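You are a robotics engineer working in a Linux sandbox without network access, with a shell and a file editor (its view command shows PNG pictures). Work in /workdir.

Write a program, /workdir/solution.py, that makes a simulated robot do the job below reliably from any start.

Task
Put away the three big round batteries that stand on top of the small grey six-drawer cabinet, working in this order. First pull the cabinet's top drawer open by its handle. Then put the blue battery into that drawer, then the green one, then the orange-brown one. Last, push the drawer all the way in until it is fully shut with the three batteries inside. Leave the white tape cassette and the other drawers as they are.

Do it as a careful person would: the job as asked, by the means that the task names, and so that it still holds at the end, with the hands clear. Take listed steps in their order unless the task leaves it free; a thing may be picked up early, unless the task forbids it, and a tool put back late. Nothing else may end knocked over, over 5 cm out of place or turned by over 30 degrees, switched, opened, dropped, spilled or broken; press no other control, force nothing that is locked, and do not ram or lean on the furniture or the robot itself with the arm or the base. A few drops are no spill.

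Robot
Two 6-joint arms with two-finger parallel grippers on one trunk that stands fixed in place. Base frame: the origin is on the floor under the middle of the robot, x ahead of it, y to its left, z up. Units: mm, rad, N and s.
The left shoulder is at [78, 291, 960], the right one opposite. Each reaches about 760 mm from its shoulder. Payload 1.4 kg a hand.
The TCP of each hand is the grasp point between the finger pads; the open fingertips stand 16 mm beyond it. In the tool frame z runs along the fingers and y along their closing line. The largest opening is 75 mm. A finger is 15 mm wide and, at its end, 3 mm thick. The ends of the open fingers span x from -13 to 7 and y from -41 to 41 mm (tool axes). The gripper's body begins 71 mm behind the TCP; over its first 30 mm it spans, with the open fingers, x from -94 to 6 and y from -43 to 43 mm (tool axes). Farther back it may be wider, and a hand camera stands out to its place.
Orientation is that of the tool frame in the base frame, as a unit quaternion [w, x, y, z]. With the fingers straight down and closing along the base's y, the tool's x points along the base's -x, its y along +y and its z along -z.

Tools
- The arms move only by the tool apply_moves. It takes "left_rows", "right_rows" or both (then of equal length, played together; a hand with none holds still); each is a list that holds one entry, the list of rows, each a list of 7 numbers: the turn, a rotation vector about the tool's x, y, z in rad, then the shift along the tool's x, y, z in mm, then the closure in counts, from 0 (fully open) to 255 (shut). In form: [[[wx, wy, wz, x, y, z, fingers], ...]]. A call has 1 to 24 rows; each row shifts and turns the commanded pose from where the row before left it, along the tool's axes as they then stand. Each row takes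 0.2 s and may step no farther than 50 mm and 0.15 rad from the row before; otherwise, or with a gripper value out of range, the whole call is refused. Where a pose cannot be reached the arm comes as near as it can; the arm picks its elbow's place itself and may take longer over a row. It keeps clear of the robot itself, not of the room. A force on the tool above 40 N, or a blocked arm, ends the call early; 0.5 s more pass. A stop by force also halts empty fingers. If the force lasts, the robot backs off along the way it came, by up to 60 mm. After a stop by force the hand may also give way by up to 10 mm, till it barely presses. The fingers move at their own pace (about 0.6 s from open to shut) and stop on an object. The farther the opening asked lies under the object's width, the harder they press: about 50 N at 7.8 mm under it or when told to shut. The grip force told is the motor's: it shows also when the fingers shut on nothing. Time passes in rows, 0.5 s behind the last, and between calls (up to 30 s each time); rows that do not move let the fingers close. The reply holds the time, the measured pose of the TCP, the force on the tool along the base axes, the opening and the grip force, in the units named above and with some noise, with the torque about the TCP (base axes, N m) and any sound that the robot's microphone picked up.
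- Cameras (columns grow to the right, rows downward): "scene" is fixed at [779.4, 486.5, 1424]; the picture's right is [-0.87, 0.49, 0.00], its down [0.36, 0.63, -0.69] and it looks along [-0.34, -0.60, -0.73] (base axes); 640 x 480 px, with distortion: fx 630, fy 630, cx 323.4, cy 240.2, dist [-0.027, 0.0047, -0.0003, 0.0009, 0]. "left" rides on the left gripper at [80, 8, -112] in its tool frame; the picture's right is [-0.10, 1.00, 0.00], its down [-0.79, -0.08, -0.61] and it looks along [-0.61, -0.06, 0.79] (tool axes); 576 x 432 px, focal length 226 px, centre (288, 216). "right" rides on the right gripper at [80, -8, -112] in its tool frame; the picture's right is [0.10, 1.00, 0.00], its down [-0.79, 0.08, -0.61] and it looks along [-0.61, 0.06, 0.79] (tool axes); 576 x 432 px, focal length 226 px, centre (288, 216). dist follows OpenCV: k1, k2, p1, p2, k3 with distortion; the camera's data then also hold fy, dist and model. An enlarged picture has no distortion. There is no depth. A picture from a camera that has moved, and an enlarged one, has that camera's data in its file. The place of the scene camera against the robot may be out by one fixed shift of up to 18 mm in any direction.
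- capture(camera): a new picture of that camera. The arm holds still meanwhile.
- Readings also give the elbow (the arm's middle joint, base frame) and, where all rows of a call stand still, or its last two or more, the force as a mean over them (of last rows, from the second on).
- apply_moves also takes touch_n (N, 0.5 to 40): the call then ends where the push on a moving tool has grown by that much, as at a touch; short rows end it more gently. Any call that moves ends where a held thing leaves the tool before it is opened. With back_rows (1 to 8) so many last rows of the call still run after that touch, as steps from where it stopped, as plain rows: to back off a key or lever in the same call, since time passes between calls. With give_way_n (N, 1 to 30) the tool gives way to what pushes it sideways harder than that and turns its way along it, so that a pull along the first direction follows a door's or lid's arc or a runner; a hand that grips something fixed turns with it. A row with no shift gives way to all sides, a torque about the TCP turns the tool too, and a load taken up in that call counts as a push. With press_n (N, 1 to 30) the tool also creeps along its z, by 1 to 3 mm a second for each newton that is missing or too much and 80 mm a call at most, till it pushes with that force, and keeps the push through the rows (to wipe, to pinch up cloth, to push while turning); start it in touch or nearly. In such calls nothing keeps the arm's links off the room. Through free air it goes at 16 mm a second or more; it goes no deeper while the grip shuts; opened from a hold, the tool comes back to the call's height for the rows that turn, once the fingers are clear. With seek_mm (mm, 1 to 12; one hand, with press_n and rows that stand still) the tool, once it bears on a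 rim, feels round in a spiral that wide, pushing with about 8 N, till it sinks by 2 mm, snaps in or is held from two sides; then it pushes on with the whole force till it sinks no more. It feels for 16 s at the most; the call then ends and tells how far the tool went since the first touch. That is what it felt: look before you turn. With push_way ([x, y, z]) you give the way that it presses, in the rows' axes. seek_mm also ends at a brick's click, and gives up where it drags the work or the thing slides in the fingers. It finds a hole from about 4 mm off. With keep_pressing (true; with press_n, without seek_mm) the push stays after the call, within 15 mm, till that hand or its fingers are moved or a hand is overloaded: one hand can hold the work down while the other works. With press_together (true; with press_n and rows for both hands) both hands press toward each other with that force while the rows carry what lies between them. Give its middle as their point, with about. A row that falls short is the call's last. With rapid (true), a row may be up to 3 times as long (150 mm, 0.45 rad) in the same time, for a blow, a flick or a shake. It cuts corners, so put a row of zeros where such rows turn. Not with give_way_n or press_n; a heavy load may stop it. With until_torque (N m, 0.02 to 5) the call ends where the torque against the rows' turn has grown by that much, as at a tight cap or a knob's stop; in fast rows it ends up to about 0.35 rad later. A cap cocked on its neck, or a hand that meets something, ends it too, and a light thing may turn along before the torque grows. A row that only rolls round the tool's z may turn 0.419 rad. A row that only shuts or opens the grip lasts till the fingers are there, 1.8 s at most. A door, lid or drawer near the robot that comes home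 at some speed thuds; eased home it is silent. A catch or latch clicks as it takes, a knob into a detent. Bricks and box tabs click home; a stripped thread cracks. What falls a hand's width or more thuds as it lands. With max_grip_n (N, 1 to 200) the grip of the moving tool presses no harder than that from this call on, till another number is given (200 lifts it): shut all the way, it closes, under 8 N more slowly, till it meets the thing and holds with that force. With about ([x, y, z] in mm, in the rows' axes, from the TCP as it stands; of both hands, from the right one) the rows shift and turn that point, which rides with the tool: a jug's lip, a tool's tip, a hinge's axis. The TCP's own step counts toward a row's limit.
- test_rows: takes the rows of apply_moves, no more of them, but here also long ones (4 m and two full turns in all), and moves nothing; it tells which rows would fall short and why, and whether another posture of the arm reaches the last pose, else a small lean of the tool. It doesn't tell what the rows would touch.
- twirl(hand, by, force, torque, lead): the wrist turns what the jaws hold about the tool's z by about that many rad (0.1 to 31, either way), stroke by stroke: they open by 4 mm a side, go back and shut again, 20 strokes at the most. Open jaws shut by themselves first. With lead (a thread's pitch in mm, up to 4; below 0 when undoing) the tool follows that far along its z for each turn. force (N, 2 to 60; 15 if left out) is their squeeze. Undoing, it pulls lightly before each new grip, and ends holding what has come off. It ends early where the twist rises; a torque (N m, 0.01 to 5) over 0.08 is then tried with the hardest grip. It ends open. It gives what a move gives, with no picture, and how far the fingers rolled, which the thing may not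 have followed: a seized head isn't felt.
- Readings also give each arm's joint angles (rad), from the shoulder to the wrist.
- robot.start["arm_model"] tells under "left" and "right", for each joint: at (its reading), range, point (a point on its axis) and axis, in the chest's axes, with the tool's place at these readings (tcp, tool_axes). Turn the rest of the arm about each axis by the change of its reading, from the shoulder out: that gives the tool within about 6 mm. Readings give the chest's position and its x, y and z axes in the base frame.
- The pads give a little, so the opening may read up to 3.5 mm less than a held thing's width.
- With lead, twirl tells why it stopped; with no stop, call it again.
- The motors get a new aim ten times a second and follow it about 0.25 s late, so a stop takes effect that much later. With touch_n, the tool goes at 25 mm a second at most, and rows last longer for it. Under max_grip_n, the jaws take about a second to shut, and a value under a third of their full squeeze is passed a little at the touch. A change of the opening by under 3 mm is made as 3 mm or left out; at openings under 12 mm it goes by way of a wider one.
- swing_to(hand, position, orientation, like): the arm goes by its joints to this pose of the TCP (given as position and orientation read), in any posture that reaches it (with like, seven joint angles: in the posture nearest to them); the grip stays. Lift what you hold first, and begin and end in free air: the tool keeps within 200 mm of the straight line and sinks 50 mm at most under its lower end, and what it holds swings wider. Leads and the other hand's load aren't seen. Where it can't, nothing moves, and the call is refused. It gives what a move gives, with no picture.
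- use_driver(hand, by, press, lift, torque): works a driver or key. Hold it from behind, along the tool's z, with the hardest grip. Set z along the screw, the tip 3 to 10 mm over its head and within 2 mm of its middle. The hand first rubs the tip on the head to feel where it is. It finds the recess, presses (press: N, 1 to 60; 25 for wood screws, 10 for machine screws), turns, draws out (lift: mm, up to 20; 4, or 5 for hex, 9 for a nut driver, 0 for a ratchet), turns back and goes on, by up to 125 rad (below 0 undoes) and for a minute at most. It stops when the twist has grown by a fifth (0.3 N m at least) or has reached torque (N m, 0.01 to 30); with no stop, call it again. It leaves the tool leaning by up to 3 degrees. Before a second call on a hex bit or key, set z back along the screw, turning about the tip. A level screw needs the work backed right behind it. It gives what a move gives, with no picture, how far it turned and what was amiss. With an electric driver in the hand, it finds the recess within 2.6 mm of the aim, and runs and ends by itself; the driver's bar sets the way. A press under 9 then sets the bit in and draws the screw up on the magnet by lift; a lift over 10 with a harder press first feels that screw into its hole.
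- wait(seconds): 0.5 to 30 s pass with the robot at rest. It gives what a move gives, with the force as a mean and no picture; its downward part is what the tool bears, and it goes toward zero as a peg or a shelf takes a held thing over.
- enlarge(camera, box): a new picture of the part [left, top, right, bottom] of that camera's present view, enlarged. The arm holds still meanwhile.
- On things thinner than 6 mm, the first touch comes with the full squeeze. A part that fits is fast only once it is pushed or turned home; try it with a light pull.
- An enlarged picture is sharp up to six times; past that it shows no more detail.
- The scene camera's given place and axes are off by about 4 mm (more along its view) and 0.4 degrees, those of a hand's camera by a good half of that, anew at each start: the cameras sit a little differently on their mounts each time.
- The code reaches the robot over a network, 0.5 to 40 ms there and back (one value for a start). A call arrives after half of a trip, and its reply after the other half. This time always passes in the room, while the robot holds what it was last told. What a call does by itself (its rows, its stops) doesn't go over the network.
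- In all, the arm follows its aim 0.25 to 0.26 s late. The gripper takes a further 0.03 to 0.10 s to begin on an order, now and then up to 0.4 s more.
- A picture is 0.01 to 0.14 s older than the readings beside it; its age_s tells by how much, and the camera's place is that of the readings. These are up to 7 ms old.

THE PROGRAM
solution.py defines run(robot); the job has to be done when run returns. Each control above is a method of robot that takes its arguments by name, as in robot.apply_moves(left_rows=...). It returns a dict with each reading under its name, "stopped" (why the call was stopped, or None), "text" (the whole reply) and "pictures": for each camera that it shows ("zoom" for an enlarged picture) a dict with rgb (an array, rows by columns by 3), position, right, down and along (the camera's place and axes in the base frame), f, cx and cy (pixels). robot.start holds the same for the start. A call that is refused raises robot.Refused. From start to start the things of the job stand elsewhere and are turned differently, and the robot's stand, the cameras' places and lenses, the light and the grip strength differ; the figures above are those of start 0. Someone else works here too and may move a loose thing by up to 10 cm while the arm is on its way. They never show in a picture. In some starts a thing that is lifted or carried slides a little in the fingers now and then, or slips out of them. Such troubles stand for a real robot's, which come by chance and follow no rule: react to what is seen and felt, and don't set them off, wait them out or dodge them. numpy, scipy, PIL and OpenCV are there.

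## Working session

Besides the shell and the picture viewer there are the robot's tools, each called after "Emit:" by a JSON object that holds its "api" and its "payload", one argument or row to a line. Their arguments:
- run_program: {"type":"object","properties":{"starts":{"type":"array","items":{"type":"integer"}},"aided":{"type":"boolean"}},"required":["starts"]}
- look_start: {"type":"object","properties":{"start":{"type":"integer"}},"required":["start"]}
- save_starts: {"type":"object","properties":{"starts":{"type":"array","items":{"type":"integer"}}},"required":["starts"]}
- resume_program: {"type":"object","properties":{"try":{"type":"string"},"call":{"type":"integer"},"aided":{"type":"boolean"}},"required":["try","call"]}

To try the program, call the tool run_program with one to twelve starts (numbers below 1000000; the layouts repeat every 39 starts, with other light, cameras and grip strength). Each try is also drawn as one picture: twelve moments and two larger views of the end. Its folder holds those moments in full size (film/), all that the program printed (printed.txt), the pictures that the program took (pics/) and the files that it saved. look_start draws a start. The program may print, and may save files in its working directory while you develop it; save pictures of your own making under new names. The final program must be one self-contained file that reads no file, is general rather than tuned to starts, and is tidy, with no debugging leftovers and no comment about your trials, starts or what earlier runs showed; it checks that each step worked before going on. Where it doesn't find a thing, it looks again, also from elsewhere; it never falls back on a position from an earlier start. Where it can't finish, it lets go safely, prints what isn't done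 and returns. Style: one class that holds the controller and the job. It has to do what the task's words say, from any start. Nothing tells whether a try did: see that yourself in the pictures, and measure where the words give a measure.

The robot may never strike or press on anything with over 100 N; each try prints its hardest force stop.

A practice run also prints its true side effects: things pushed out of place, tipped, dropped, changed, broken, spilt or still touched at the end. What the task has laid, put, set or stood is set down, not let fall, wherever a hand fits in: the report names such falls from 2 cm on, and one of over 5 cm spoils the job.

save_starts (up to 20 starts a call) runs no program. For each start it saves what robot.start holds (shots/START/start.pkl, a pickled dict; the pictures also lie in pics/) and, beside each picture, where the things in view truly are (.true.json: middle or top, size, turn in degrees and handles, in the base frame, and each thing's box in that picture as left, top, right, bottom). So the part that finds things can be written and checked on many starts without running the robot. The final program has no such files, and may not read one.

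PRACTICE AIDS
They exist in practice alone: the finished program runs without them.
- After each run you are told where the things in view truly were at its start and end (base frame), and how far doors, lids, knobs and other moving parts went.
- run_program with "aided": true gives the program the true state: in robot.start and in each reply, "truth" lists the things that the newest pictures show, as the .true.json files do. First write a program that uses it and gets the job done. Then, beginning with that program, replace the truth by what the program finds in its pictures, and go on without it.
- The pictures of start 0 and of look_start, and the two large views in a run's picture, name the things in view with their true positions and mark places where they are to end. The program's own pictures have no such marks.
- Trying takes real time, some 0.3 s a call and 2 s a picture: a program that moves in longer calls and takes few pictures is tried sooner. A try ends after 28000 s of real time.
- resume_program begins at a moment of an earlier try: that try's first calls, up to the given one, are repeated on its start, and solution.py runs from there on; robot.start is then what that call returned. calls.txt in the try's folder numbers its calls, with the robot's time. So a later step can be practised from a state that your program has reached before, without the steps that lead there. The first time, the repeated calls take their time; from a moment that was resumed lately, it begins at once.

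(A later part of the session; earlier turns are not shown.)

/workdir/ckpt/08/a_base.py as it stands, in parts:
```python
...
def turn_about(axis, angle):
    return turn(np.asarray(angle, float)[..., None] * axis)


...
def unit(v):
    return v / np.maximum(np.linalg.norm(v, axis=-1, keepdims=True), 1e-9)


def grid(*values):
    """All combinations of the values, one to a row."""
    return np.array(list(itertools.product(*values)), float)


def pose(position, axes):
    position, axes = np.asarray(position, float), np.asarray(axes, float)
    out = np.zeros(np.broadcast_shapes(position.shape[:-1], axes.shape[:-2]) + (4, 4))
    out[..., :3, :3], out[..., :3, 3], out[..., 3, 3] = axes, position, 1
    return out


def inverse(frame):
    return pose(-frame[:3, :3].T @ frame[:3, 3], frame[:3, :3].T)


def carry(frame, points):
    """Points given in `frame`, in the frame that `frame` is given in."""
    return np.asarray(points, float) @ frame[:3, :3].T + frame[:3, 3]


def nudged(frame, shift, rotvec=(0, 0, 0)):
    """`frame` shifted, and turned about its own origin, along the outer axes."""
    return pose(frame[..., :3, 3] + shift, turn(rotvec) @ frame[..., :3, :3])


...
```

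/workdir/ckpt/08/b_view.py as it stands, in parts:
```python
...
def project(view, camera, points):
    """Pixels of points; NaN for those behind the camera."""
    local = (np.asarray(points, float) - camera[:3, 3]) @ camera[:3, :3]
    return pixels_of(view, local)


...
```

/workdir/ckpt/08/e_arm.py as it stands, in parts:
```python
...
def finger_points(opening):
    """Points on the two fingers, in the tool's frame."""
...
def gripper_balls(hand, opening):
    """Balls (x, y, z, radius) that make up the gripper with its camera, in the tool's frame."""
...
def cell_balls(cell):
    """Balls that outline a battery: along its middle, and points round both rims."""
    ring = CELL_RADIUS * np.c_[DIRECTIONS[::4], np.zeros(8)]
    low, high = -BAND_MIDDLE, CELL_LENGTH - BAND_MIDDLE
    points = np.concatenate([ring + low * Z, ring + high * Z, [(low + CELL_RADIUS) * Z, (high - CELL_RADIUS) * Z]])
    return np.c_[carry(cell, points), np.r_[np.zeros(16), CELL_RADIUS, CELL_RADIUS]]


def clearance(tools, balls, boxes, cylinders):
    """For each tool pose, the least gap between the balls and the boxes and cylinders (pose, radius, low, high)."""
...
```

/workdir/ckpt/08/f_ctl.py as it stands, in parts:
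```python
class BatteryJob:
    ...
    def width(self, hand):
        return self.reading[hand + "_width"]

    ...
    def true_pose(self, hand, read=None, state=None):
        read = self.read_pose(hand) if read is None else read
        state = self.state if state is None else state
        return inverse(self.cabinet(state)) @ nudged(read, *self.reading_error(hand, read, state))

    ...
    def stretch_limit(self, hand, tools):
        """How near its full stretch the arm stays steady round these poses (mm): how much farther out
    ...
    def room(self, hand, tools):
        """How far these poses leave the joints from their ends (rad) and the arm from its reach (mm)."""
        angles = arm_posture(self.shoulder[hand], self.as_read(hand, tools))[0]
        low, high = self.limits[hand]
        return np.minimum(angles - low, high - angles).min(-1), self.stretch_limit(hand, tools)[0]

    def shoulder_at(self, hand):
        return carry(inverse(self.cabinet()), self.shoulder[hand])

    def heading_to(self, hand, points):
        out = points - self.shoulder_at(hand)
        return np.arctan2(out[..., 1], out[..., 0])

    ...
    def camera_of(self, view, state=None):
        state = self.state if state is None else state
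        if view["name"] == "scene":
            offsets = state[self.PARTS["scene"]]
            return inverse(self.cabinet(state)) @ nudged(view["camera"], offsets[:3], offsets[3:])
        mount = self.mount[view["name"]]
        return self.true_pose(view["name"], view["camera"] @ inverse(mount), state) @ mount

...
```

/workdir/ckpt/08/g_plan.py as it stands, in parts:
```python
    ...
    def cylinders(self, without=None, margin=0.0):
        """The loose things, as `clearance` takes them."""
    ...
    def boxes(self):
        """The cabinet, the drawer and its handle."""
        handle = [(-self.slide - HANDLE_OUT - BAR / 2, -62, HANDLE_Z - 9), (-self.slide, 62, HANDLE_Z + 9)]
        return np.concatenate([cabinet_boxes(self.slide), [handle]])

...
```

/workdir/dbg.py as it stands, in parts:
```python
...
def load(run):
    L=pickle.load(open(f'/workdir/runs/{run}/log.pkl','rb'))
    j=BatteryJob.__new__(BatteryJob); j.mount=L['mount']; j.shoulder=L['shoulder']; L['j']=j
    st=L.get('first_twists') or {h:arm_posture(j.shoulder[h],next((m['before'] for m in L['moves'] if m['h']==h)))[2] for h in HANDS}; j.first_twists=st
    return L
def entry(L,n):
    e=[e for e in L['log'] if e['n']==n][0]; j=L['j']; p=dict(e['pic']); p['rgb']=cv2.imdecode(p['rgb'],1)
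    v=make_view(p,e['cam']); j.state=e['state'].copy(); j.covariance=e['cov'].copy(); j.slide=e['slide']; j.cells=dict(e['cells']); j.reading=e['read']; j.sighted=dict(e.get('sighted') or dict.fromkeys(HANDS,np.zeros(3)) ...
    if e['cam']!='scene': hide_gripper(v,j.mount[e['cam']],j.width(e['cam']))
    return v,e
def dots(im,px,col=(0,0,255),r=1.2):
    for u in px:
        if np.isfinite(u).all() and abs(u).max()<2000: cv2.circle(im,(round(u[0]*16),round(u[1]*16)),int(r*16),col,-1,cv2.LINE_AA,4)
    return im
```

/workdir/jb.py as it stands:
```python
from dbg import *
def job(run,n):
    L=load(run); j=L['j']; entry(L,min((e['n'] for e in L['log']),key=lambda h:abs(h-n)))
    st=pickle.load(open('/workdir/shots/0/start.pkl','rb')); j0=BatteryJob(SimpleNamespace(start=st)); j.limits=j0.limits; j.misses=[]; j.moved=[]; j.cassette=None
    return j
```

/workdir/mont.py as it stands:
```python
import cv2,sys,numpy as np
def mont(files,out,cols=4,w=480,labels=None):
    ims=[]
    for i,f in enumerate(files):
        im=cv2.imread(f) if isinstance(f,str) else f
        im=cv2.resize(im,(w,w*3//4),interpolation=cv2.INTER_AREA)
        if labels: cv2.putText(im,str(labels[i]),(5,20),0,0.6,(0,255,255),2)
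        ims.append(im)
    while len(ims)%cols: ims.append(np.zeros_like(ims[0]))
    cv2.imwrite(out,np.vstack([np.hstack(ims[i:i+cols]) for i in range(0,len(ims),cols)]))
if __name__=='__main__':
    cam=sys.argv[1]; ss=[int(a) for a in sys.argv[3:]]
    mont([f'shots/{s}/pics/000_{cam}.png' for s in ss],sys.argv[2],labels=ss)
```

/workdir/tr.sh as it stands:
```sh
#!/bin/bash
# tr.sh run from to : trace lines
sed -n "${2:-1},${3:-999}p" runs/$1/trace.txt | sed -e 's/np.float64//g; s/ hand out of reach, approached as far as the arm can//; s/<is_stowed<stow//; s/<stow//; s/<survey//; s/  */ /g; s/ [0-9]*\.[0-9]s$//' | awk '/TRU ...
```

```bash
cd /workdir && cat > /tmp/s1.py <<'EOF'
import sys; sys.path.insert(0,'/workdir')
from jb import *
import os,re
res={}
for d in sorted(glob.glob('/workdir/runs/0[4-5][0-9]_start*')):
    if not os.path.exists(d+'/log.pkl'): continue
    run=os.path.basename(d); st=int(run.split('start')[1])
    if int(run[:3])<40: continue
    try: L=load(run)
    except Exception as e: continue
    j=L['j']; e=L['log'][-1]; j.state=e['state']; j.sighted=dict.fromkeys(HANDS,np.zeros(3))
    out=[]
    for h in HANDS:
        o=j.state[j.PARTS[h]]
        s=-j.first_twists[h][:3]@o[:6]+o[6:9]
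        out.append((s,np.degrees(o[:6])))
    res[st]=out
for st in sorted(res,key=lambda s:(s%39,s)):
    print(st%39,st,*[f'{s} {q}' for s,q in res[st]])
EOF
python3 /tmp/s1.py
```

```text
0 0 [-3.5  3.1  1.5] [-0.6 -0.2  0.  -1.  -0.7 -0.3] [2.6 4.3 3.1] [-0.6 -0.1  0.4  0.4 -0.5 -1.7]
0 39 [-2.   2.4  2.2] [-0.2 -0.3  0.  -0.9 -0.7 -0.6] [-0.9 -0.2  4.7] [-0.   0.8 -0.3 -0.  -0.7 -1.8]
0 78 [-4.7  5.4  3. ] [-0.3 -0.2  0.  -1.2 -0.7 -1. ] [ 2.4 -2.2  3.7] [ 0.1  0.6 -0.2  0.3 -0.5 -2. ]
1 40 [-3.9 -7.8  3. ] [ 0.8  0.5 -0.4  0.1  0.1  2.9] [ 6.4 -0.6  0.8] [-1.1  0.5 -0.4  1.4 -1.9  1.9]
1 79 [ 0.  -6.1  0.4] [ 0.8  0.4 -0.5  0.3  0.2  2.8] [ 4.6 -3.6  3. ] [-0.9  0.4 -0.9  2.1 -1.8  2.2]
1 118 [-2.6 -6.2 -0.2] [ 1.   0.5 -0.8  0.5  0.1  3.4] [ 8.8 -5.5 -0.3] [-0.9  0.2 -0.6  2.  -1.8  2. ]
5 44 [ 0.5 -0.4  4.4] [-0.3  0.1  0.2 -0.  -0.3 -0.9] [-5.9 -3.7  5.6] [-0.7  0.3  0.  -1.  -0.5  1.6]
6 6 [13.3 -2.8  4.8] [ 0.8  0.9 -0.2  3.2  0.9  2.1] [12.1  3.9  2. ] [-0.7  0.6 -0.1  2.8 -1.2 -1.5]
6 45 [17.6 -0.9 10.1] [0.4 0.8 0.7 2.8 0.7 1.7] [8.6 1.4 4.7] [-0.9  0.6  0.1  2.5 -1.6 -1.3]
6 84 [16.1 -1.   4.7] [ 0.5  0.7 -0.   3.4  1.1  2.4] [4.7 0.5 3.6] [-0.9  1.  -0.7  2.7 -1.2 -1.8]
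7 46 [18.4 -5.6  6.6] [-0.1  0.2  1.1  3.3  0.8  0. ] [-13.2  -8.2   6.9] [-0.5  0.5  0.1 -3.8 -0.9  3.7]
8 47 [2.  5.6 5.7] [ 0.4  0.2  0.2 -0.2  1.7 -3. ] [7.9 6.4 0.4] [-0.4  0.6 -0.6  3.2  0.6 -0.8]
9 48 [-0.9 -2.9  2.1] [ 0.2 -0.3  1.1 -1.   0.7 -0.1] [-7.9  8.6  1.8] [-1.  -0.9  0.2 -1.2  0.  -3.8]
10 10 [ 7.8 -5.7  1.6] [-0.1  0.3 -0.1  2.7 -2.3 -1. ] [ 3.9  2.4 -0.9] [-0.3  0.5 -1.   2.5  0.2 -2.3]
10 49 [10.  -2.4  1.3] [-0.1  0.1 -0.   2.9 -2.2 -1.5] [6.3 1.2 3. ] [-0.2  0.6 -0.4  2.1  0.1 -1.9]
10 88 [11.8 -3.1  1.9] [-0.4  0.3  0.2  2.4 -2.3 -2.2] [ 1.6  1.  -2.6] [-0.5  1.  -2.3  3.3 -0.  -2.2]
11 11 [5.1 2.8 3.9] [ 0.2 -0.3  0.5  0.4  2.2 -0.7] [-12.9  -1.1   4.4] [-0.4  0.1 -0.2 -3.  -0.1 -0.2]
11 50 [ 5.7 -0.1  4.5] [ 0.4 -0.5  0.6  0.6  2.3 -0.3] [-14.7  -2.    5.9] [-0.4  0.3 -0.1 -3.3 -0.2 -0.1]
11 89 [ 0.4 -1.6  3.9] [1.4 0.5 0.1 0.2 2.5 0.4] [-11.5   1.8   2.7] [-0.6  0.1  0.3 -3.5 -0.4  0.1]
12 51 [ 0.3 -1.5  3.1] [ 0.2 -0.3  0.8 -1.2  0.3  1.9] [-4.2 -1.1  6.8] [-0.9  0.9 -0.3 -0.9 -1.4 -0.9]
13 52 [-8.  -5.5  5.6] [ 0.8  0.3 -0.1 -1.2  0.6  5.3] [ 1.7 -1.7  0.7] [-1.1  0.4 -0.5 -0.2 -2.7 -0.5]
14 53 [-5.5 -5.8  2.1] [ 0.6  0.2  0.  -0.9 -0.3  2.5] [9.6 0.9 3. ] [-0.6  0.3  0.2  1.6 -1.   2.4]
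15 54 [0.6 0.5 1. ] [-0.3 -0.3  0.9 -1.1 -0.7  3. ] [3.8 3.3 6.8] [-0.2  0.3  0.3  0.7 -0.4 -3.2]
16 55 [ 7.  -7.4 -1.1] [ 0.2  0.1  0.5  2.4 -0.7 -0.6] [11.7 -1.8  3. ] [-0.4  0.1  0.4  1.8 -0.8 -0.7]
16 94 [ 7.8 -6.   5.3] [-0.   0.2  0.5  2.1 -0.9 -0.8] [12.5  0.3  2.1] [-0.7 -0.1  0.7  1.6 -1.4 -0.2]
16 133 [ 5.1 -5.2  4.4] [ 0.2  0.5  0.5  1.9 -0.8 -0.4] [13.8 -2.1  0. ] [-0.6 -0.2  0.7  1.8 -1.2 -0.3]
17 56 [14.6 -6.2  0.5] [0.6 0.6 0.1 4.  1.1 1.9] [1.9 0.3 8.1] [-0.4  0.2  0.9 -1.1  0.5 -3.4]
18 57 [11.1 -3.7 -0.1] [ 0.2  0.4 -0.3  2.9  0.1  0.6] [4.9 1.9 2.8] [-0.3  0.1  0.1  1.8  0.1 -4.4]
19 19 [ 0.2 -1.5  1. ] [ 0.1 -0.1 -0.2 -0.3  0.8  0.8] [-16.3  -4.2   6.1] [-0.7  0.2 -0.2 -3.7 -1.1  3.8]
19 58 [-2.4 -8.4 10.7] [ 1.4  1.2  0.3 -1.5  1.4  1.2] [-16.9  -5.5   2.6] [-0.2 -0.1 -0.6 -3.1 -0.7  4. ]
19 97 [-1.   2.7  8.8] [ 0.2  0.1  0.2 -0.8  0.7  0.8] [-15.2  -6.2   3.8] [-0.9 -0.   0.2 -3.9 -0.7  4. ]
20 59 [17.2 -5.7  3.2] [ 0.2 -0.1  1.1  3.2 -1.3 -2.5] [3.3 0.3 3.4] [-0.3  0.4  0.   0.5  0.4 -1.7]
21 60 [ 1.3 -4.7  5. ] [ 0.4  0.2 -0.2  0.8  0.  -0.5] [-0.3  3.7  5.9] [-1.2  0.6  0.1 -0.2 -1.2  0.7]
22 61 [-11.    4.3   6.7] [-0.1  0.   0.6 -3.3 -1.8 -1.3] [16.7 -2.5  2.5] [-0.2 -0.3  0.1  3.  -1.1  0.3]
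23 62 [-1.  -3.8  2.9] [-0.1  0.4  0.1  0.4 -1.3  1.4] [ 7.5 -7.5  1.2] [-0.   0.1  0.3  0.8 -0.3  3.6]
24 24 [0.2 4.  2.6] [-0.3 -0.5  0.4 -0.6 -0.4 -1.7] [-3.   4.1  4.3] [-0.4  0.1  0.1 -0.8  0.9 -1.2]
24 63 [-1.2 -0.3  5.8] [ 0.3 -0.   0.9 -1.5 -0.1 -1.1] [-1.6  6.2  2.3] [-0.3  0.   0.4 -0.9  0.9 -1.2]
25 25 [-0.6  1.1  5.7] [-0.3  0.3  0.  -0.6 -2.   0.6] [10.4  4.   2.9] [-0.5  0.8 -0.2  4.   0.4  0.7]
25 64 [-2.2  0.9  1.6] [-0.3  0.  -0.  -0.3 -1.9 -0.1] [16.1  6.   0.8] [-0.1  0.4  0.   4.3  0.6  0.8]
26 65 [-12.5  -2.8   5.5] [-0.1 -0.1  1.  -4.4 -0.9 -0.3] [0.6 3.1 4.2] [-0.4  0.1  0.1  0.2 -0.1 -1.1]
27 27 [6.5 4.8 3.9] [-0.2 -0.3  0.4  0.1  0.9  0.3] [8.7 3.8 0.4] [-0.1  0.1  0.3  1.8  1.6  0.1]
27 66 [-0.2 -5.5  7.2] [ 1.   0.5  0.5 -0.6  1.2  1.3] [12.   5.8 -0.4] [-0.   0.1  0.4  1.6  1.5  0.8]
28 67 [-18.1  10.7  12.1] [ 1.1  0.6  0.3 -5.4  2.8 -1.4] [ 7.8  5.7 -1. ] [ 0.2 -0.  -0.5  1.7  0.1 -2.5]
29 68 [ 6.4  0.1 -1.5] [-0.5 -0.2 -0.   0.9 -0.6  1.4] [5.8 0.8 3. ] [-0.6  0.2 -0.2  1.1 -1.1  3.4]
30 30 [15.5 -8.7  1.3] [0.7 0.3 0.2 3.3 0.5 3.8] [ 9.8 -0.3  3.8] [-0.2  0.1  0.4  2.1 -0.1 -1.8]
30 69 [10.7 -9.3  4.4] [ 0.6  0.7 -0.1  3.1 -0.1  3.7] [9.5 2.  2.7] [-0.4  0.1  0.5  1.9 -0.  -1.6]
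31 31 [-5.6 -1.3  0.5] [ 1.2  0.6 -0.7 -0.3  1.3 -2.3] [18.1 -2.3  0.2] [-0.9  0.6 -0.1  2.8 -2.8  2.3]
31 70 [-4.3  4.7  0.3] [ 0.6  0.4 -1.2  0.4  1.7 -2.1] [12.5 -3.2  0.6] [-1.5  0.7 -0.7  3.5 -3.2  2.8]
32 71 [-9.6 11.5  6.3] [-0.1 -0.2 -0.2 -3.   1.3 -1.2] [3.1 4.2 3.9] [-1.   0.5 -0.8  0.3 -1.2 -0.4]
33 33 [11.3 -5.6  7.5] [ 0.3  0.8  1.   3.7 -0.5  0.4] [16.8 -8.2  8.1] [ 0.5  0.6  0.8  2.3  0.4 -0.8]
33 72 [18.  -4.8 10.3] [ 0.1  0.8  0.9  3.4 -0.5  0.9] [11.7 -2.7  7.2] [-0.   0.7  0.5  2.5  0.5 -0.7]
34 34 [ 2.6 -7.9  4.3] [ 0.5  0.6 -0.1  1.2 -1.5  3.6] [5.9 1.8 0.3] [-0.1  0.4 -0.4  1.6  0.4  1.1]
34 73 [ 1.1 -6.3  5.9] [ 0.2  0.9 -0.6  1.5 -1.5  4.3] [7.  1.3 1.8] [-0.3  0.3 -0.3  1.6  0.6  1.9]
35 35 [-10.6   4.2   6.8] [ 0.2  0.3  0.6 -3.1 -0.  -3. ] [9.  6.5 5.2] [-0.6  0.6  0.1  1.8 -0.5 -1.9]
35 74 [-8.5  7.1 13.4] [ 0.1  0.6  0.6 -3.4 -0.1 -2.9] [7.1 6.4 3.1] [-0.6  0.6 -0.6  2.4 -0.6 -1.2]
36 75 [  1.4 -12.6   2.8] [ 0.4  0.5 -0.6  1.4 -1.3  2.1] [-15.4  -4.2   5.9] [-0.2  0.5 -0.8 -3.4  0.5  4.5]
36 114 [ 2.5 -6.3  3.9] [-0.2  0.5 -0.9  2.  -1.4  1.6] [-13.4  -3.4   7.1] [-0.5  0.3 -0.1 -3.5  0.3  4.8]
37 37 [15.5 -3.8  1.8] [ 0.3  0.5 -0.8  5.2 -0.3  0.5] [ 5.9 -2.6  2.5] [-0.1  0.6 -0.8  2.2  1.2 -0.8]
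37 76 [ 19.5 -10.5   6.4] [ 0.4  0.1  0.7  4.2 -0.3  0.1] [ 4.2  0.9 -1. ] [ 0.   0.6 -0.9  2.3  1.1 -0.8]
38 77 [-4.5 -6.6  3.4] [-0.2  0.4 -0.5 -0.4 -2.   3.8] [2.4 1.9 1.1] [-0.6  0.3 -0.8  1.7 -0.8  1. ]
38 116 [-6.3 -5.8  6. ] [-0.5  0.3 -0.1 -0.9 -2.1  4. ] [5.6 6.  2.7] [-1.  -0.2  1.1  0.3 -0.4  1.2]
```

```bash
cd /workdir && cat t7.py; ls runs/054_start89 runs/054_start89/film | head -40; W=170 ./tr.sh 044_start11 | grep -vE "calibrate|park|travel" | grep -E "plan_pick|shut_on|TRUTH" | tail -32
```

```text
from dbg import *
run=sys.argv[1]; L=load(run); ns=[int(a) for a in sys.argv[2:]]
have=[e['n'] for e in L['log']]
ns=[min(have,key=lambda h:(abs(h-n))) for n in ns]
mont([entry(L,n)[0]['rgb'][...,::-1].copy() for n in ns],'v/a.png',cols=min(4,len(ns)),w=400,labels=ns)
runs/054_start89:
calls.txt
film
film.png
log.pkl
pics
printed.txt
solution.py
trace.txt

runs/054_start89/film:
00_0s.png
01_34s.png
02_74s.png
03_97s.png
04_137s.png
05_190s.png
06_264s.png
07_362s.png
08_499s.png
09_586s.png
10_685s.png
11_791s.png
 TRUTH {'slide': 0.0, 'cells': [(136, 27, 650, 0), (107, 111, 650, 0), (221, -5, 650, 0)]}
 TRUTH 17 {'slide': 0.0, 'cells': [(136, 27, 650, 0), (107, 111, 650, 0), (163, -20, 650, 0)]}
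 TRUTH 56 {'slide': 0.0, 'cells': [(139, 28, 651, 5), (107, 111, 650, 0), (163, -20, 650, 0)]}
 TRUTH 58 {'slide': 0.0, 'cells': [(135, 28, 650, 0), (107, 111, 650, 0), (163, -20, 650, 0)]}
```

```bash
cd /workdir && cat x8.py; cat x9.py; cat x10.py; cat x7.py
```

```text
def exp(j,s):
    hand,name='right','blue'
    j.find_cabinet(); j.note_things(j.survey()); v=j.look(hand); j.grey[hand]=grey_of(v,j.camera_of(v))
    c=j.cells[name]; balls=gripper_balls(hand,75)
    for tilt in (76,73):
        ax=aim(j.heading_to(hand,c[:3,3]),np.radians(tilt)); T=pose(c[:3,3]-12*ax[:,2]+45*Z,ax)
        j.travel(hand,nudged(T,60*Z)); j.look(hand); j.move(hand,[T],10)
        for k in range(11):
            ok=j.close_look(hand,name,5); P=j.true_pose(hand)
            low=(carry(P,balls[:,:3])[:,2]-balls[:,3]).min()-TOP
            print(f"{'' if ok else '?'}z {P[2,3]:.1f} t {np.degrees(np.arccos(-P[2,2])):.1f} low {low:.1f} cam {carry(P,j.mount[hand][:3,3])[[0,2]]} Fz {j.reading[hand+'_ft_force'][2]}")
            j.shift(hand,-4*Z,4)
        j.shift(hand,70*Z,8)
DEV_HOOK='j.run=lambda j=j,s=s: exp(j,s)'
def exact(s,j,p):
    t=[x for x in j.reading['truth'] if x['name']=='d cell']
    ps=[carry(inverse(s.C),x['centre']) for x in t]; i=np.argmin([np.linalg.norm(q-p) for q in ps])
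    return ps[i],t[i]['tilt']
def exp(j,s):
    j.find_cabinet(); j.note_things(j.survey())
    name,hand=max(((n,min(HANDS,key=lambda h:np.linalg.norm((c[:3,3]-j.shoulder_at(h))[:2]))) for n,c in j.cells.items()),key=lambda a:np.linalg.norm((j.cells[a[0]][:3,3]-j.shoulder_at(a[1]))[:2]))
    v=j.look(hand); j.grey[hand]=grey_of(v,j.camera_of(v))
    def goal():
        c=j.cells[name]; ax=aim(j.heading_to(hand,c[:3,3]),np.radians(70)); out=unit(ax[:,2]*[1,1,0])
        g=pose(np.r_[c[:2,3],TOP+CELL_LENGTH+6.7+3]-16*ax[:,2],ax); b=0
        for _ in range(3):
            sp=j.stretch_limit(hand,g)[0]; g=nudged(g,sp*out); b+=sp
        return g,out,b
    g,out,b=goal(); j.opening[hand]=OPEN
    j.travel(hand,nudged(g,100*Z-30*out)); j.move(hand,[j.hover_over(hand,g)]); j.note_things([j.look(hand),j.look('scene',np.array([200,0,TOP]),600)]); j.close_look(hand,name)
    g,out,b=goal(); margin=j.stretch_limit(hand,g)[1]
    j.move(hand,[nudged(g,32*Z-10*out,-0.04*g[:3,1])],15); j.shift(hand,60*out,margin=margin)
    ok=j.lower_by_sight(SimpleNamespace(hand=hand,name=name,tool=g),margin,out)
    j.picture('scene',j.cells[name][:3,3],300); j.reading=s.wait(seconds=0.5)
    p0,_=exact(s,j,j.cells[name][:3,3]); side=np.cross(Z,out)
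    def rep(t):
        p,tl=exact(s,j,p0); k=carry(j.true_pose(hand),[7,0,16])-j.cells[name][:3,3]
        print(f"{t} corner {k@out:.1f},{k@side:.1f},{k[2]-23.3:.1f} cell {(p-p0)@out:.0f},{(p-p0)@side:.0f},{p[2]-650:.0f} t{tl} Fz{j.reading[hand+'_ft_force'][2]}",end=' | ')
    print(name,ok,f'bite {b:.1f} margin {margin:.1f}'); rep('at')
    for _ in range(3): j.swing(hand,WRIST,0,-PRESS/3,margin); rep('press')
    for _ in range(6): j.shift(hand,-7*out-DOWN*Z,2); rep('pull')
    j.shift(hand,40*Z,5); j.reading=s.wait(seconds=3); rep('end')
OPEN,PRESS,DOWN=8.0,48.0,1.0
DEV_HOOK='j.run=lambda j=j,s=s: exp(j,s)'

# dev: topple each battery once after it has been lifted, in a direction that depends on the start
def hook(j,s):
    rng=np.random.default_rng(int(abs(j.robot.start['left_position'][0]*10+j.robot.start['right_position'][1]*10))); done=set(); put=j.put
    def myput(levels):
        h=j.hold
        if h.name in done or not is_standing(j.cells[h.name]) or len(done)>1: return put(levels)
        done.add(h.name)
        for _ in range(3):
            if j.height_held()<14: j.shift(h.hand,(30-j.height_held())*Z,7)
        T=j.true_pose(h.hand); c=T@h.cell; best=None
        for a in rng.permutation(24)*np.pi/12:
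            d=np.array([np.cos(a),np.sin(a),0]); G=nudged(T,np.zeros(3),0.62*np.cross(Z,d)); cc=G@h.cell
            G=nudged(G,(c-cc)[:3,3]*[1,1,0]+(TOP+6-carry(G,cell_balls(h.cell)[:,:3])[:,2].min())*Z)
            end=c[:3,3]+25*d; balls=gripper_balls(h.hand,75); jo,st=j.room(h.hand,G)
            if jo>0.08 and st>3 and over(TOP,end,0,-45) and clearance(np.array([G,halfway(T,G)]),balls,j.boxes(),j.cylinders(h.name)).min()>8 and all(np.linalg.norm((o[0][:3,3]-end)[:2])>o[1]+45 for o in j.cylinders(h.name)):
                best=G; break
        if best is None: s.p('  > NO TOPPLE'); return put(levels)
        s.p('  > TOPPLE',np.degrees(a))
        j.move(h.hand,[nudged(best,12*Z),best],8); j.settle(h.hand,best,2,3); j.grip(h.hand,75.0); j.hold=None; j.robot.wait(seconds=2)
        j.shift(h.hand,70*Z,10)
    j.put=myput
DEV_HOOK='hook(j,s)'
def bread(j,h): return j.reading[h+'_joint angles'][3]-FOREARM_BEND
def exp(j,s):
    j.find_cabinet(); j.note_things(j.survey())
    name,hand=max(((n,min(HANDS,key=lambda h:np.linalg.norm((c[:3,3]-j.shoulder_at(h))[:2]))) for n,c in j.cells.items()),key=lambda a:np.linalg.norm((j.cells[a[0]][:3,3]-j.shoulder_at(a[1]))[:2]))
    v=j.look(hand); j.grey[hand]=grey_of(v,j.camera_of(v))
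    c=j.cells[name]; ax=aim(j.heading_to(hand,c[:3,3]),np.radians(70)); out=unit(ax[:,2]*[1,1,0])
    g=pose(c[:3,3]+(CELL_LENGTH-BAND_MIDDLE-4)*Z-16*ax[:,2],ax)
    j.travel(hand,nudged(g,90*Z-60*out)); j.look(hand)
    j.move(hand,[nudged(g,25*Z-40*out)],15); j.close_look(hand,name,8); base=j.sighted[hand]
    j.shift(hand,80*out,margin=4)
    def rep():
        j.reading=s.wait(seconds=1.0); j.sighted[hand]=np.zeros(3)+rep.last; ok=j.close_look(hand,name,10); rep.last=j.sighted[hand]
        tip=carry(j.true_pose(hand),16*Z)-j.cells[name][:3,3]; a,st,_=arm_posture(j.shoulder[hand],j.command[hand]); q=j.reading[hand+'_joint angles']
        print(f"m {FULL_STRETCH-st:5.2f} b {bread(j,hand):.3f} q2 {q[1]:.3f} bite {tip@out:5.1f} z {tip[2]-23.3:5.1f}",'' if ok else '?',end=' | ')
    rep.last=base; rep()
    for d in [1,.8,.6,.4,.3,.2,.2,.2,.2,.2,.2,.2,.2,.2,.2,.2]:
        cmd=j.command[hand]; w=cmd[:3,3]-cmd[:3,:3]@(TCP_FROM_WRIST+74*Z)
        j.play(hand,[nudged(cmd,d*unit(w-j.shoulder[hand]))],margin=-9); rep()
        if bread(j,hand)<-0.03: break
DEV_HOOK='j.run=lambda j=j,s=s: exp(j,s)'
```

```bash
cd /workdir && python3 t7.py 054_start89 124 150 153 156; ls runs/054_start89/pics | sed -n 40,70p | tr '\n' ' '; grep -n "TRUTH" runs/054_start89/trace.txt | tail -3
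```

```text
069_zoom.png 071_zoom.json 071_zoom.png 079_zoom.json 079_zoom.png 082_right.json 082_right.png 083_zoom.json 083_zoom.png 088_zoom.json 088_zoom.png 097_zoom.json 097_zoom.png 098_zoom.json 098_zoom.png 099_zoom.json 099_zoom.png 100_zoom.json 100_zoom.png 102_zoom.json 102_zoom.png 103_zoom.json 103_zoom.png 108_left.json 108_left.png 109_zoom.json 109_zoom.png 110_zoom.json 110_zoom.png 112_zoom.json 112_zoom.png 143:   TRUTH 109 {'slide': 228.4, 'cells': [(-80, -22, 545, 0), (-83, 40, 546, 1), (221, -5, 650, 0)]}
145:   TRUTH 110 {'slide': 228.3, 'cells': [(-80, -22, 545, 0), (-80, 38, 546, 0), (221, -5, 650, 0)]}
147:   TRUTH 111 {'slide': 228.4, 'cells': [(-80, -22, 545, 0), (-80, 38, 545, 0), (221, -5, 650, 0)]}
```

View /workdir/v/a.png

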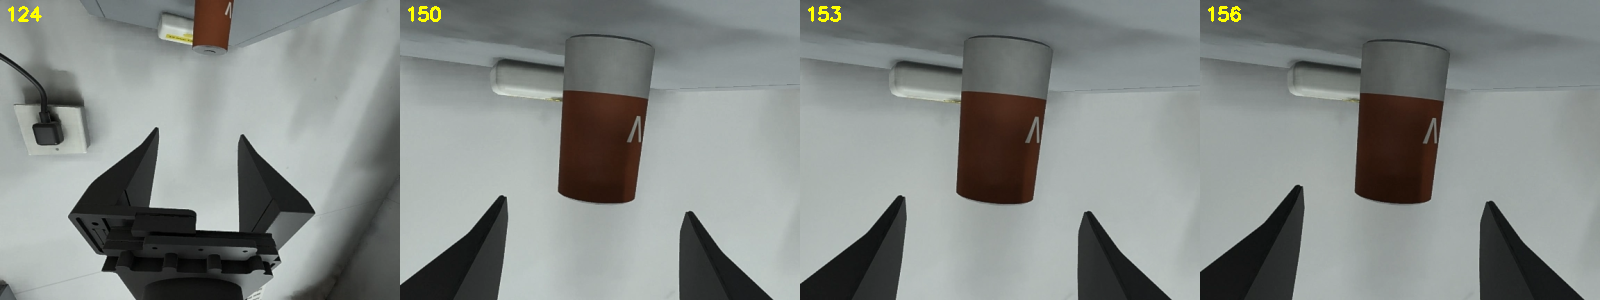

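View /workdir/runs/054_start89/film/05_190s.png

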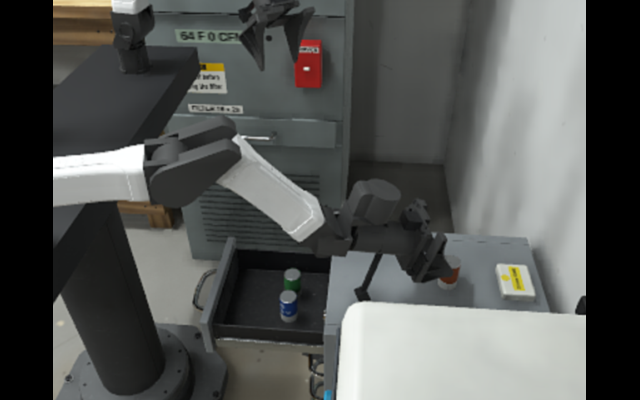

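```bash
cd /workdir && cat > /tmp/o.py <<'EOF'
import sys; sys.path.insert(0,'/workdir')
from dbg import *
L=load('054_start89'); j=L['j']
v,e=entry(L,156); im=v['rgb'][...,::-1].copy()
hand='right'
print(j.true_pose(hand)[:3,3], j.width(hand), v['f'])
for f in finger_points(j.width(hand)):
    dots(im,project(v,j.mount[hand],f[f[:,2]==16]),(0,0,255),2)
    dots(im,project(v,j.mount[hand],f[f[:,2]<16]),(0,255,255),1.5)
dots(im,project(v,j.mount[hand],np.array([[0,0,0.],[7,0,16],[-11,0,16]])),(255,0,255),2.5)
cam=j.camera_of(v); c=j.cells['orange-brown']
dots(im,project(v,cam,cell_balls(c)[:16,:3]),(0,255,0),2)
print(cam[:3,3], carry(j.true_pose(hand),[[7,0,16],[0,0,16],[-11,0,16]]), c[:3,3])
cv2.imwrite('/workdir/v/a.png',cv2.resize(im,None,fx=1.8,fy=1.8))
EOF
python3 /tmp/o.py
```

```text
[206.6  -9.2 682. ] 75.0 504.7
[ 84.2 -56.4 640.1] [[219.1  -5.2 670.5]
 [221.1  -4.6 677.2]
 [224.3  -3.6 687.6]] [222.6  -3.4 656.4]
```

View /workdir/v/a.png

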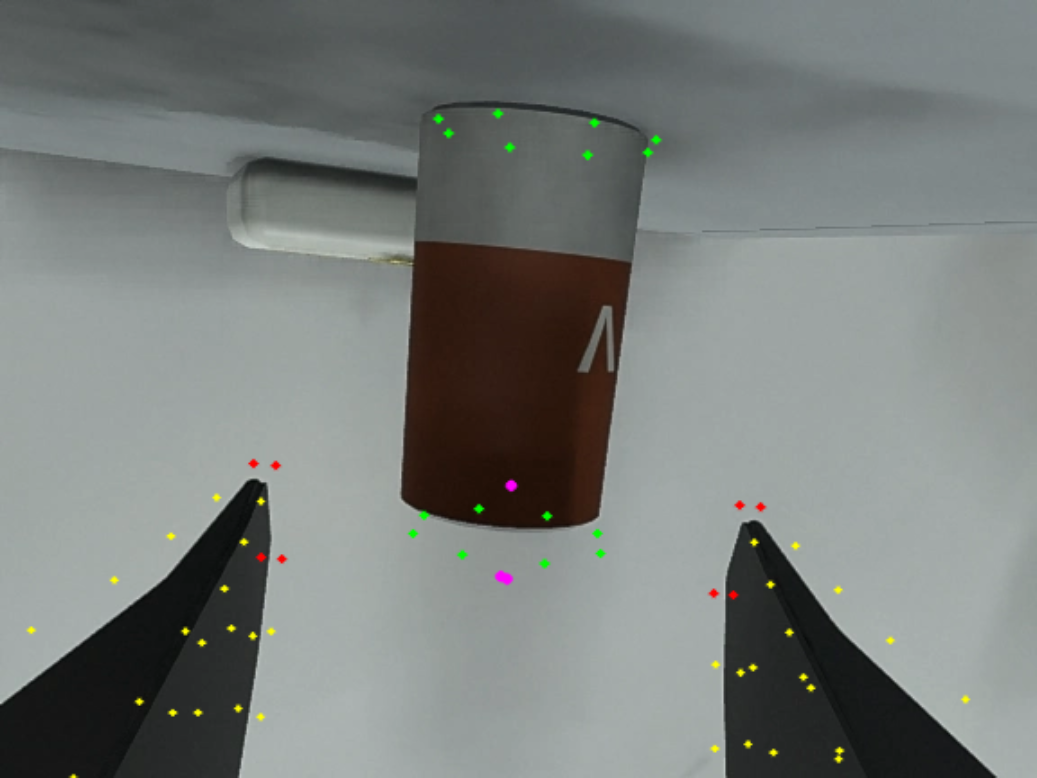

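```bash
cd /workdir
cat src/d_cells.py | sed -n 1,175p; cat ed.py; cat build.sh
```

```text
# ------------------------------------------------------------------ seeing the batteries
# A battery is a pose: the origin in the middle of its coloured band, z along its axis, away from its white end.

DIRECTIONS = np.array([[np.cos(a), np.sin(a)] for a in np.arange(32) * np.pi / 16])


def grey_of(view, camera=None):
    """The colour that grey has in this picture: that of the cabinet's top, else of the whole."""
    pixels = view["rgb"][view["free"]][::7]
    if camera is not None:
        spots = grid(np.arange(10, DEPTH, 12), np.arange(-130, 131, 12), [TOP])
        ok, row, col = in_sight(view, project(view, camera, spots))
        if ok.sum() > 150:
            pixels = view["rgb"][row[ok], col[ok]]
    shares = np.median(pixels / (pixels.sum(axis=1, keepdims=True) + 1.0), axis=0)
    return shares / shares.mean() * max(np.median(pixels), 60)


def colour_blobs(view, colour, grey):
    """The outlines of the patches of one colour, each as the corners of its convex hull."""
    light = cv2.GaussianBlur(view["rgb"].astype(np.float32), (0, 0), 0.7) / grey.astype(np.float32)
    offset = (light - light.mean(axis=2, keepdims=True)) / (light.sum(axis=2, keepdims=True) + 0.1)
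    wanted = np.array(colour) - 1 / 3
    amount = offset @ unit(wanted)
    mask = (amount > 0.42 * np.linalg.norm(wanted)) & (amount > 0.94 * np.linalg.norm(offset, axis=2))
    mask = cv2.medianBlur((mask & view["free"]).astype(np.uint8), 3)
    count, labels = cv2.connectedComponents(cv2.dilate(mask, np.ones((7, 7))))
    labels *= mask
    areas = np.bincount(labels.ravel(), minlength=count)
    largest = [k for k in 1 + np.argsort(-areas[1:])[:12] if areas[k] >= 20]
    return [cv2.convexHull(cv2.findNonZero((labels == k).astype(np.uint8)))[:, 0].astype(float) for k in largest]


def blob_spot(view, camera, blob, height):
    """Where the middle of a blob lies if it is at that height, and its area there in mm2."""
    way = ray(view, camera, (blob.min(0) + blob.max(0)) / 2)
    distance = (height - camera[2, 3]) / way[2] if abs(way[2]) > 0.02 else -1
    if distance < 30:
        return np.full(3, np.inf), 0.0
    slant = way @ camera[:3, 2]
    area = cv2.contourArea(blob.astype(np.float32)) * (distance / view["f"]) ** 2 * slant ** 3
    return camera[:3, 3] + distance * way, area


def band_points(cell, eye, rings=2):
    """Points on the side of a battery's band that faces the eye."""
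    local = (eye - cell[:3, 3]) @ cell[:3, :3]
    spread = np.arccos(min(BAND_RADIUS / max(np.hypot(*local[:2]), 1e-6), 0.999))
    angles = np.arctan2(local[1], local[0]) + np.linspace(-spread, spread, 21)
    ring = BAND_RADIUS * np.c_[np.cos(angles), np.sin(angles), 0 * angles]
    return carry(cell, np.concatenate([ring + z * Z for z in np.linspace(-BAND_HALF, BAND_HALF, rings)]))


def overlap(view, camera, blob, cell, slide):
    """How well a blob covers what can be seen of a battery's band, from 0 to 1."""
    points = band_points(cell, camera[:3, 3], rings=9)
    pixels = project(view, camera, points)
    seen = in_sight(view, pixels, 0)[0] & ~hidden(camera[:3, 3], points, slide)
    if seen.mean() < 0.15:
        return 0.0
    model, blob = cv2.convexHull(pixels[seen].astype(np.float32)), cv2.convexHull(blob.astype(np.float32))
    shared = cv2.intersectConvexConvex(model, blob)[0]
    return min(shared / (cv2.contourArea(model) + cv2.contourArea(blob) - shared + 1e-6), 1.0)


def fit_cell(view, camera, blob, cell, freedoms, slide):
    """Move a battery till its band's outline meets the blob's.

    Each row of `freedoms` is a shift and a turn by which the battery may well be off."""
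    eye = camera[:3, 3]
    outline = (blob @ DIRECTIONS.T).max(0) + 0.9
    clear = in_sight(view, blob[(blob @ DIRECTIONS.T).argmax(0)] + 3 * DIRECTIONS, 0)[0]

    def moved(amounts):
        change = amounts @ freedoms
        return nudged(cell, change[:3], change[3:])

    def extents(points):
        return np.nan_to_num(project(view, camera, points) @ DIRECTIONS.T, nan=-1e3)

    def misfit(amounts, weights):
        return np.r_[(extents(band_points(moved(amounts), eye)).max(0) - outline) * weights, amounts]

    amounts = np.zeros(len(freedoms))
    for scale in (50.0, 3.0, 1.5):
        points = band_points(moved(amounts), eye)
        reached = extents(points)
        extremes = points[reached.argmax(0)]
        use = clear & in_sight(view, project(view, camera, extremes), 0)[0] & ~hidden(eye, extremes, slide)
        weights = 0.35 * use / np.hypot(1, (reached.max(0) - outline) / scale)
        amounts = least_squares(misfit, amounts, args=(weights,), max_nfev=8).x
    return moved(amounts)


def is_standing(cell):
    return abs(cell[2, 2]) > 0.7


def white_end_back(cell, sightings, known):
    """A lying battery, turned round if its pictures (view, camera, weight) and what is known of its axis
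    put the bright, white end ahead."""
    ends = cell[:3, 3] + CELL_RADIUS * Z + np.outer([1, -1], np.arange(23, 35, 2))[..., None] * cell[:3, 2]
    ahead = -0.7 * known @ cell[:3, 2]
    for view, camera, weight in sightings:
        front, back = sample(view["tone"], project(view, camera, ends))[..., 0].mean(1)
        ahead += weight * np.clip(front - back, -0.5, 0.5)
    return cell @ pose(np.zeros(3), turn(np.pi * X)) if ahead > 0 else cell


def width_across(tool, cell):
    """How wide a battery is between a tool's fingers."""
    slant = min(abs(tool[:3, 1] @ cell[:3, 2]), 1)
    return CELL_LENGTH * slant + 2 * CELL_RADIUS * np.sqrt(1 - slant ** 2)


def as_held(tool, cell):
    """A battery's pose in a tool once the fingers have shut on it, centring it and squaring it up."""
    held = inverse(tool) @ cell
    axes = pointed(held[:3, :3], unit(held[:3, 2] * (Y if abs(held[1, 2]) > 0.7 else X + Z)))
    return pose(held[:3, 3] * (X + Z) - axes @ CELL_MIDDLE * Y, axes)


def held_width(held):
    return width_across(np.eye(4), held)


def in_drawer(cell):
    return cell[2, 3] < DRAWER_TOP


def rest_height(standing):
    """The height of the band's middle over what a battery rests on."""
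    return BAND_MIDDLE if standing else CELL_RADIUS


def over(level, spot, slide, margin):
    """Whether a spot lies over the cabinet's top or over the open part of the drawer."""
    low, high, half = (0, DEPTH, HALF_WIDTH) if level == TOP else (PANEL - slide, 60, INNER_Y)
    return ((spot[..., 0] > low - margin) & (spot[..., 0] < high + margin)
            & (np.abs(spot[..., 1]) < half + margin))


def cell_guesses(view, camera, blobs, slide):
    """Batteries at rest that could explain the blobs."""
    guesses = []
    for blob, level in itertools.product(blobs, (TOP, FLOOR) if slide > 50 else (TOP,)):
        for standing in (True, False):
            spot, area = blob_spot(view, camera, blob, level + rest_height(standing))
            if not (150 < area < 3000 and over(level, spot, slide, 40)):
                continue
            freedoms = np.diag([30, 30, 1.5, 0, 0, 0.6])[[0, 1, 2] if standing else [0, 1, 2, 5]]
            fits = [fit_cell(view, camera, blob, pose(spot, axes), freedoms, slide)
                    for axes in ([np.eye(3)] if standing else aim(np.radians([0, 45, 90, 135]), np.pi / 2))]
            match, cell = max(((overlap(view, camera, blob, c, slide), c) for c in fits), key=lambda m: m[0])
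            if match > 0.55 and over(level, cell[:3, 3], slide, 3):
                guesses.append(cell)
                if match > 0.92:
                    break
    return guesses


def batteries_spot(views):
    """Roughly where the batteries stand in the base frame: the best group of patches of their colours and size."""
    found = []
    for view, (name, colour) in itertools.product(views, COLOURS.items()):
        for blob in colour_blobs(view, colour, grey_of(view)):
            spot, area = blob_spot(view, view["camera"], blob, TOP + BAND_MIDDLE)
            if 400 < area < 1800 and spot[0] > 200 and np.hypot(*spot[:2]) < 1100:
                found.append(((view["name"], name), spot))
    groups = [{key: other for key, other in sorted(found, key=lambda f: -np.linalg.norm(f[1] - spot))
               if np.linalg.norm(other - spot) < 260} for _, spot in found]
    group = max(groups, key=len, default={})
    return np.mean(list(group.values()), axis=0) if len(group) >= 2 else None


def sub(f,a,b):
    f='src/'+f if not f.startswith(('src','dev','/')) else f
    s=open(f).read(); assert s.count(a)==1,(f,s.count(a),a); open(f,'w').write(s.replace(a,b))
def block(f,start,end,new):
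    f='src/'+f; s=open(f).read(); a=s.index(start); b=s.index(end,a+1) if end else len(s); open(f,'w').write(s[:a]+new+s[b:])
#!/bin/bash
# build.sh -> final solution.py ; build.sh dev [extra.py] -> with tracing wrapper (trace.txt, log.pkl in the run folder)
cd /workdir; cat src/[a-y]_*.py > solution.py
if [ "$1" = dev ]; then cat devwrap.py $2 >> solution.py; fi
python3 -m py_compile solution.py
```

```bash
cd /workdir && cat > /tmp/r1.py <<'EOF'
import sys; sys.path.insert(0,'/workdir')
from jb import *
def spare(j,points):
    out=[]
    for hand in HANDS:
        axes=aim(j.heading_to(hand,points),np.radians(71))
        ends=points*[1,1,0]+(TOP+CELL_LENGTH-4)*Z
        out.append(j.stretch_limit(hand,pose(ends-FINGER_END*axes[...,2],axes))[0])
    return np.array(out)
for run,name,n in (('054_start89','orange-brown',150),('054_start97','blue',45)):
    j=job(run,n); c=j.cells[name]
    print(run,{k:v[:3,3] for k,v in j.cells.items()},[ (j.shoulder_at(h), np.linalg.norm((c[:3,3]-j.shoulder_at(h))[:2])) for h in HANDS], spare(j,c[:3,3]))
    hand='right'
    for gt in (0,10,18,25,32,40):
        ax=aim(0,np.radians(gt)); T=pose((CELL_LENGTH-BAND_MIDDLE-15)*Z-2*ax[:,2],ax); held=inverse(T)
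        h,t,r,sd=grid(j.heading_to(hand,c[:3,3])+np.radians(np.arange(-30,31,3)),np.radians((55,60,65,70,75)),np.radians(range(-90,91,30)),(-1,1)).T
        axes=aim(h,t)@turn_about(Z,r); nrm=sd[:,None]*unit(np.cross(Z,-axes@held[:3,2]))
        touch=c[:3,3]*[1,1,0]+(TOP+40)*Z-2*CELL_RADIUS*nrm
        tools=pose(touch-axes@carry(held,(10-BAND_MIDDLE)*Z),axes)
        jo,st=j.room(hand,nudged(tools,-12*nrm)); balls=np.concatenate([gripper_balls(hand,31),cell_balls(held)])
        gap=clearance(tools,balls,j.boxes(),[]); g2=clearance(tools,gripper_balls(hand,31),[],j.cylinders()[list(j.cells).index(name):][:1])
        ok=(jo>0.06)&(st>0)&(gap>6)&(g2>2)
        sp=spare(j,c[:3,3]+60*nrm)
        for s in(-1,1):
            m=np.where(ok&(sd==s),sp.max(0),-99); i=m.argmax()
            print(gt,s,ok.sum(),f'{m[i]:.0f}',sp[:,i],np.degrees([h[i]-j.heading_to(hand,c[:3,3]),t[i],r[i]]),f'st {st[i]:.1f} gap {gap[i]:.0f} {g2[i]:.0f}',tools[i,:3,3])
EOF
python3 /tmp/r1.py
```

```text
054_start89 {'blue': array([-79.3, -21.9, 552.7]), 'green': array([-79.5,  32.2, 552.7]), 'orange-brown': array([222.6,  -3.4, 656.4])} [(array([-471. ,  372.7,  959.9]), np.float64(789.0905990214984)), (array([-471.7, -227.3,  959.9]), np.float64(729.5099213758448))] [-49.7  -3.5]
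0 -1 509 8 [-81.1   8.1] [-15.  65.  90.] st 2.6 gap 21 9 [187.5  27.9 675.6]
0 1 509 10 [-0.1  9.6] [ 15.  65. -90.] st 0.8 gap 21 9 [212.4 -49.3 675.6]
10 -1 548 6 [-82.8   6.1] [-24.  65.  90.] st 0.3 gap 21 8 [186.3  26.9 675.4]
10 1 548 6 [-2.   6.2] [ 21.  70. -60.] st 0.1 gap 22 12 [209.6 -49.  675.3]
18 -1 585 5 [-83.8   4.8] [  6.  70. -60.] st 1.9 gap 22 9 [186.6  25.3 677.2]
18 1 585 6 [-2.3  5.7] [-6. 75. 60.] st 0.4 gap 19 9 [208.5 -48.2 674.4]
25 -1 577 8 [-80.9   8.3] [ 12.  65. -90.] st 1.4 gap 21 21 [187.3  27.1 674.3]
25 1 577 8 [-1.1  7.8] [-12.  70.  60.] st 1.2 gap 21 12 [212.  -47.4 678.5]
32 -1 525 10 [-79.8   9.6] [ 18.  65. -90.] st 1.5 gap 21 22 [187.8  27.8 673.4]
32 1 525 11 [ 0.7 11.1] [-18.  65.  90.] st 0.0 gap 21 22 [212.6 -49.1 673.4]
40 -1 479 9 [-80.4   8.8] [ 27.  65. -90.] st 0.1 gap 22 23 [187.1  27.1 672.2]
40 1 479 8 [-1.  8.] [-27.  75.  60.] st 0.4 gap 21 16 [212.  -47.  678.3]
054_start97 {'blue': array([176.5, -54.9, 656.4]), 'green': array([  83.7, -106.2,  656.4]), 'orange-brown': array([ 81.8, -24.9, 656.3])} [(array([-523.5,  322.8,  960. ]), np.float64(795.2934015073255)), (array([-524.1, -277.2,  960. ]), np.float64(735.0238189542891))] [-61.2 -25.6]
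0 -1 88 -42 [-112.1  -42.3] [ 15.  65. -90.] st 1.9 gap 21 13 [130.4 -45.1 675.6]
0 1 88 -31 [-30.7 -39.7] [-12.  70.  60.] st 0.2 gap 22 7 [145.1 -91.1 672.7]
10 -1 24 -40 [-111.1  -40.4] [ 24.  65. -90.] st 0.2 gap 21 16 [130.9 -43.9 675.4]
10 1 24 -30 [-30.2 -39.2] [-21.  70.  60.] st 0.2 gap 22 7 [146.5 -91.  675.3]
18 -1 12 -40 [-111.2  -40.5] [-6. 70. 90.] st 0.1 gap 19 9 [129.3 -43.7 672.1]
18 1 12 -32 [-32.2 -41.3] [  6.  65. -90.] st 0.3 gap 21 8 [145.1 -90.7 674.9]
25 -1 76 -39 [-110.3  -38.9] [-15.  70.  90.] st 0.3 gap 19 9 [129.5 -42.2 671.5]
25 1 76 -31 [-30.7 -39.7] [ 12.  75. -60.] st 0.1 gap 22 14 [146.7 -91.7 675.9]
32 -1 138 -41 [-111.4  -40.8] [-18.  75.  60.] st 0.2 gap 21 15 [131.1 -42.5 677.2]
32 1 138 -33 [-33.3 -42.5] [ 18.  70. -60.] st 0.2 gap 21 14 [147.  -90.3 679.6]
40 -1 195 -45 [-113.3  -44.9] [-24.  70.  90.] st 0.5 gap 17 13 [128.  -47.3 669.9]
40 1 195 -37 [-36.7 -46.1] [ 24.  65. -90.] st 1.0 gap 22 11 [141.3 -88.4 672.2]
```

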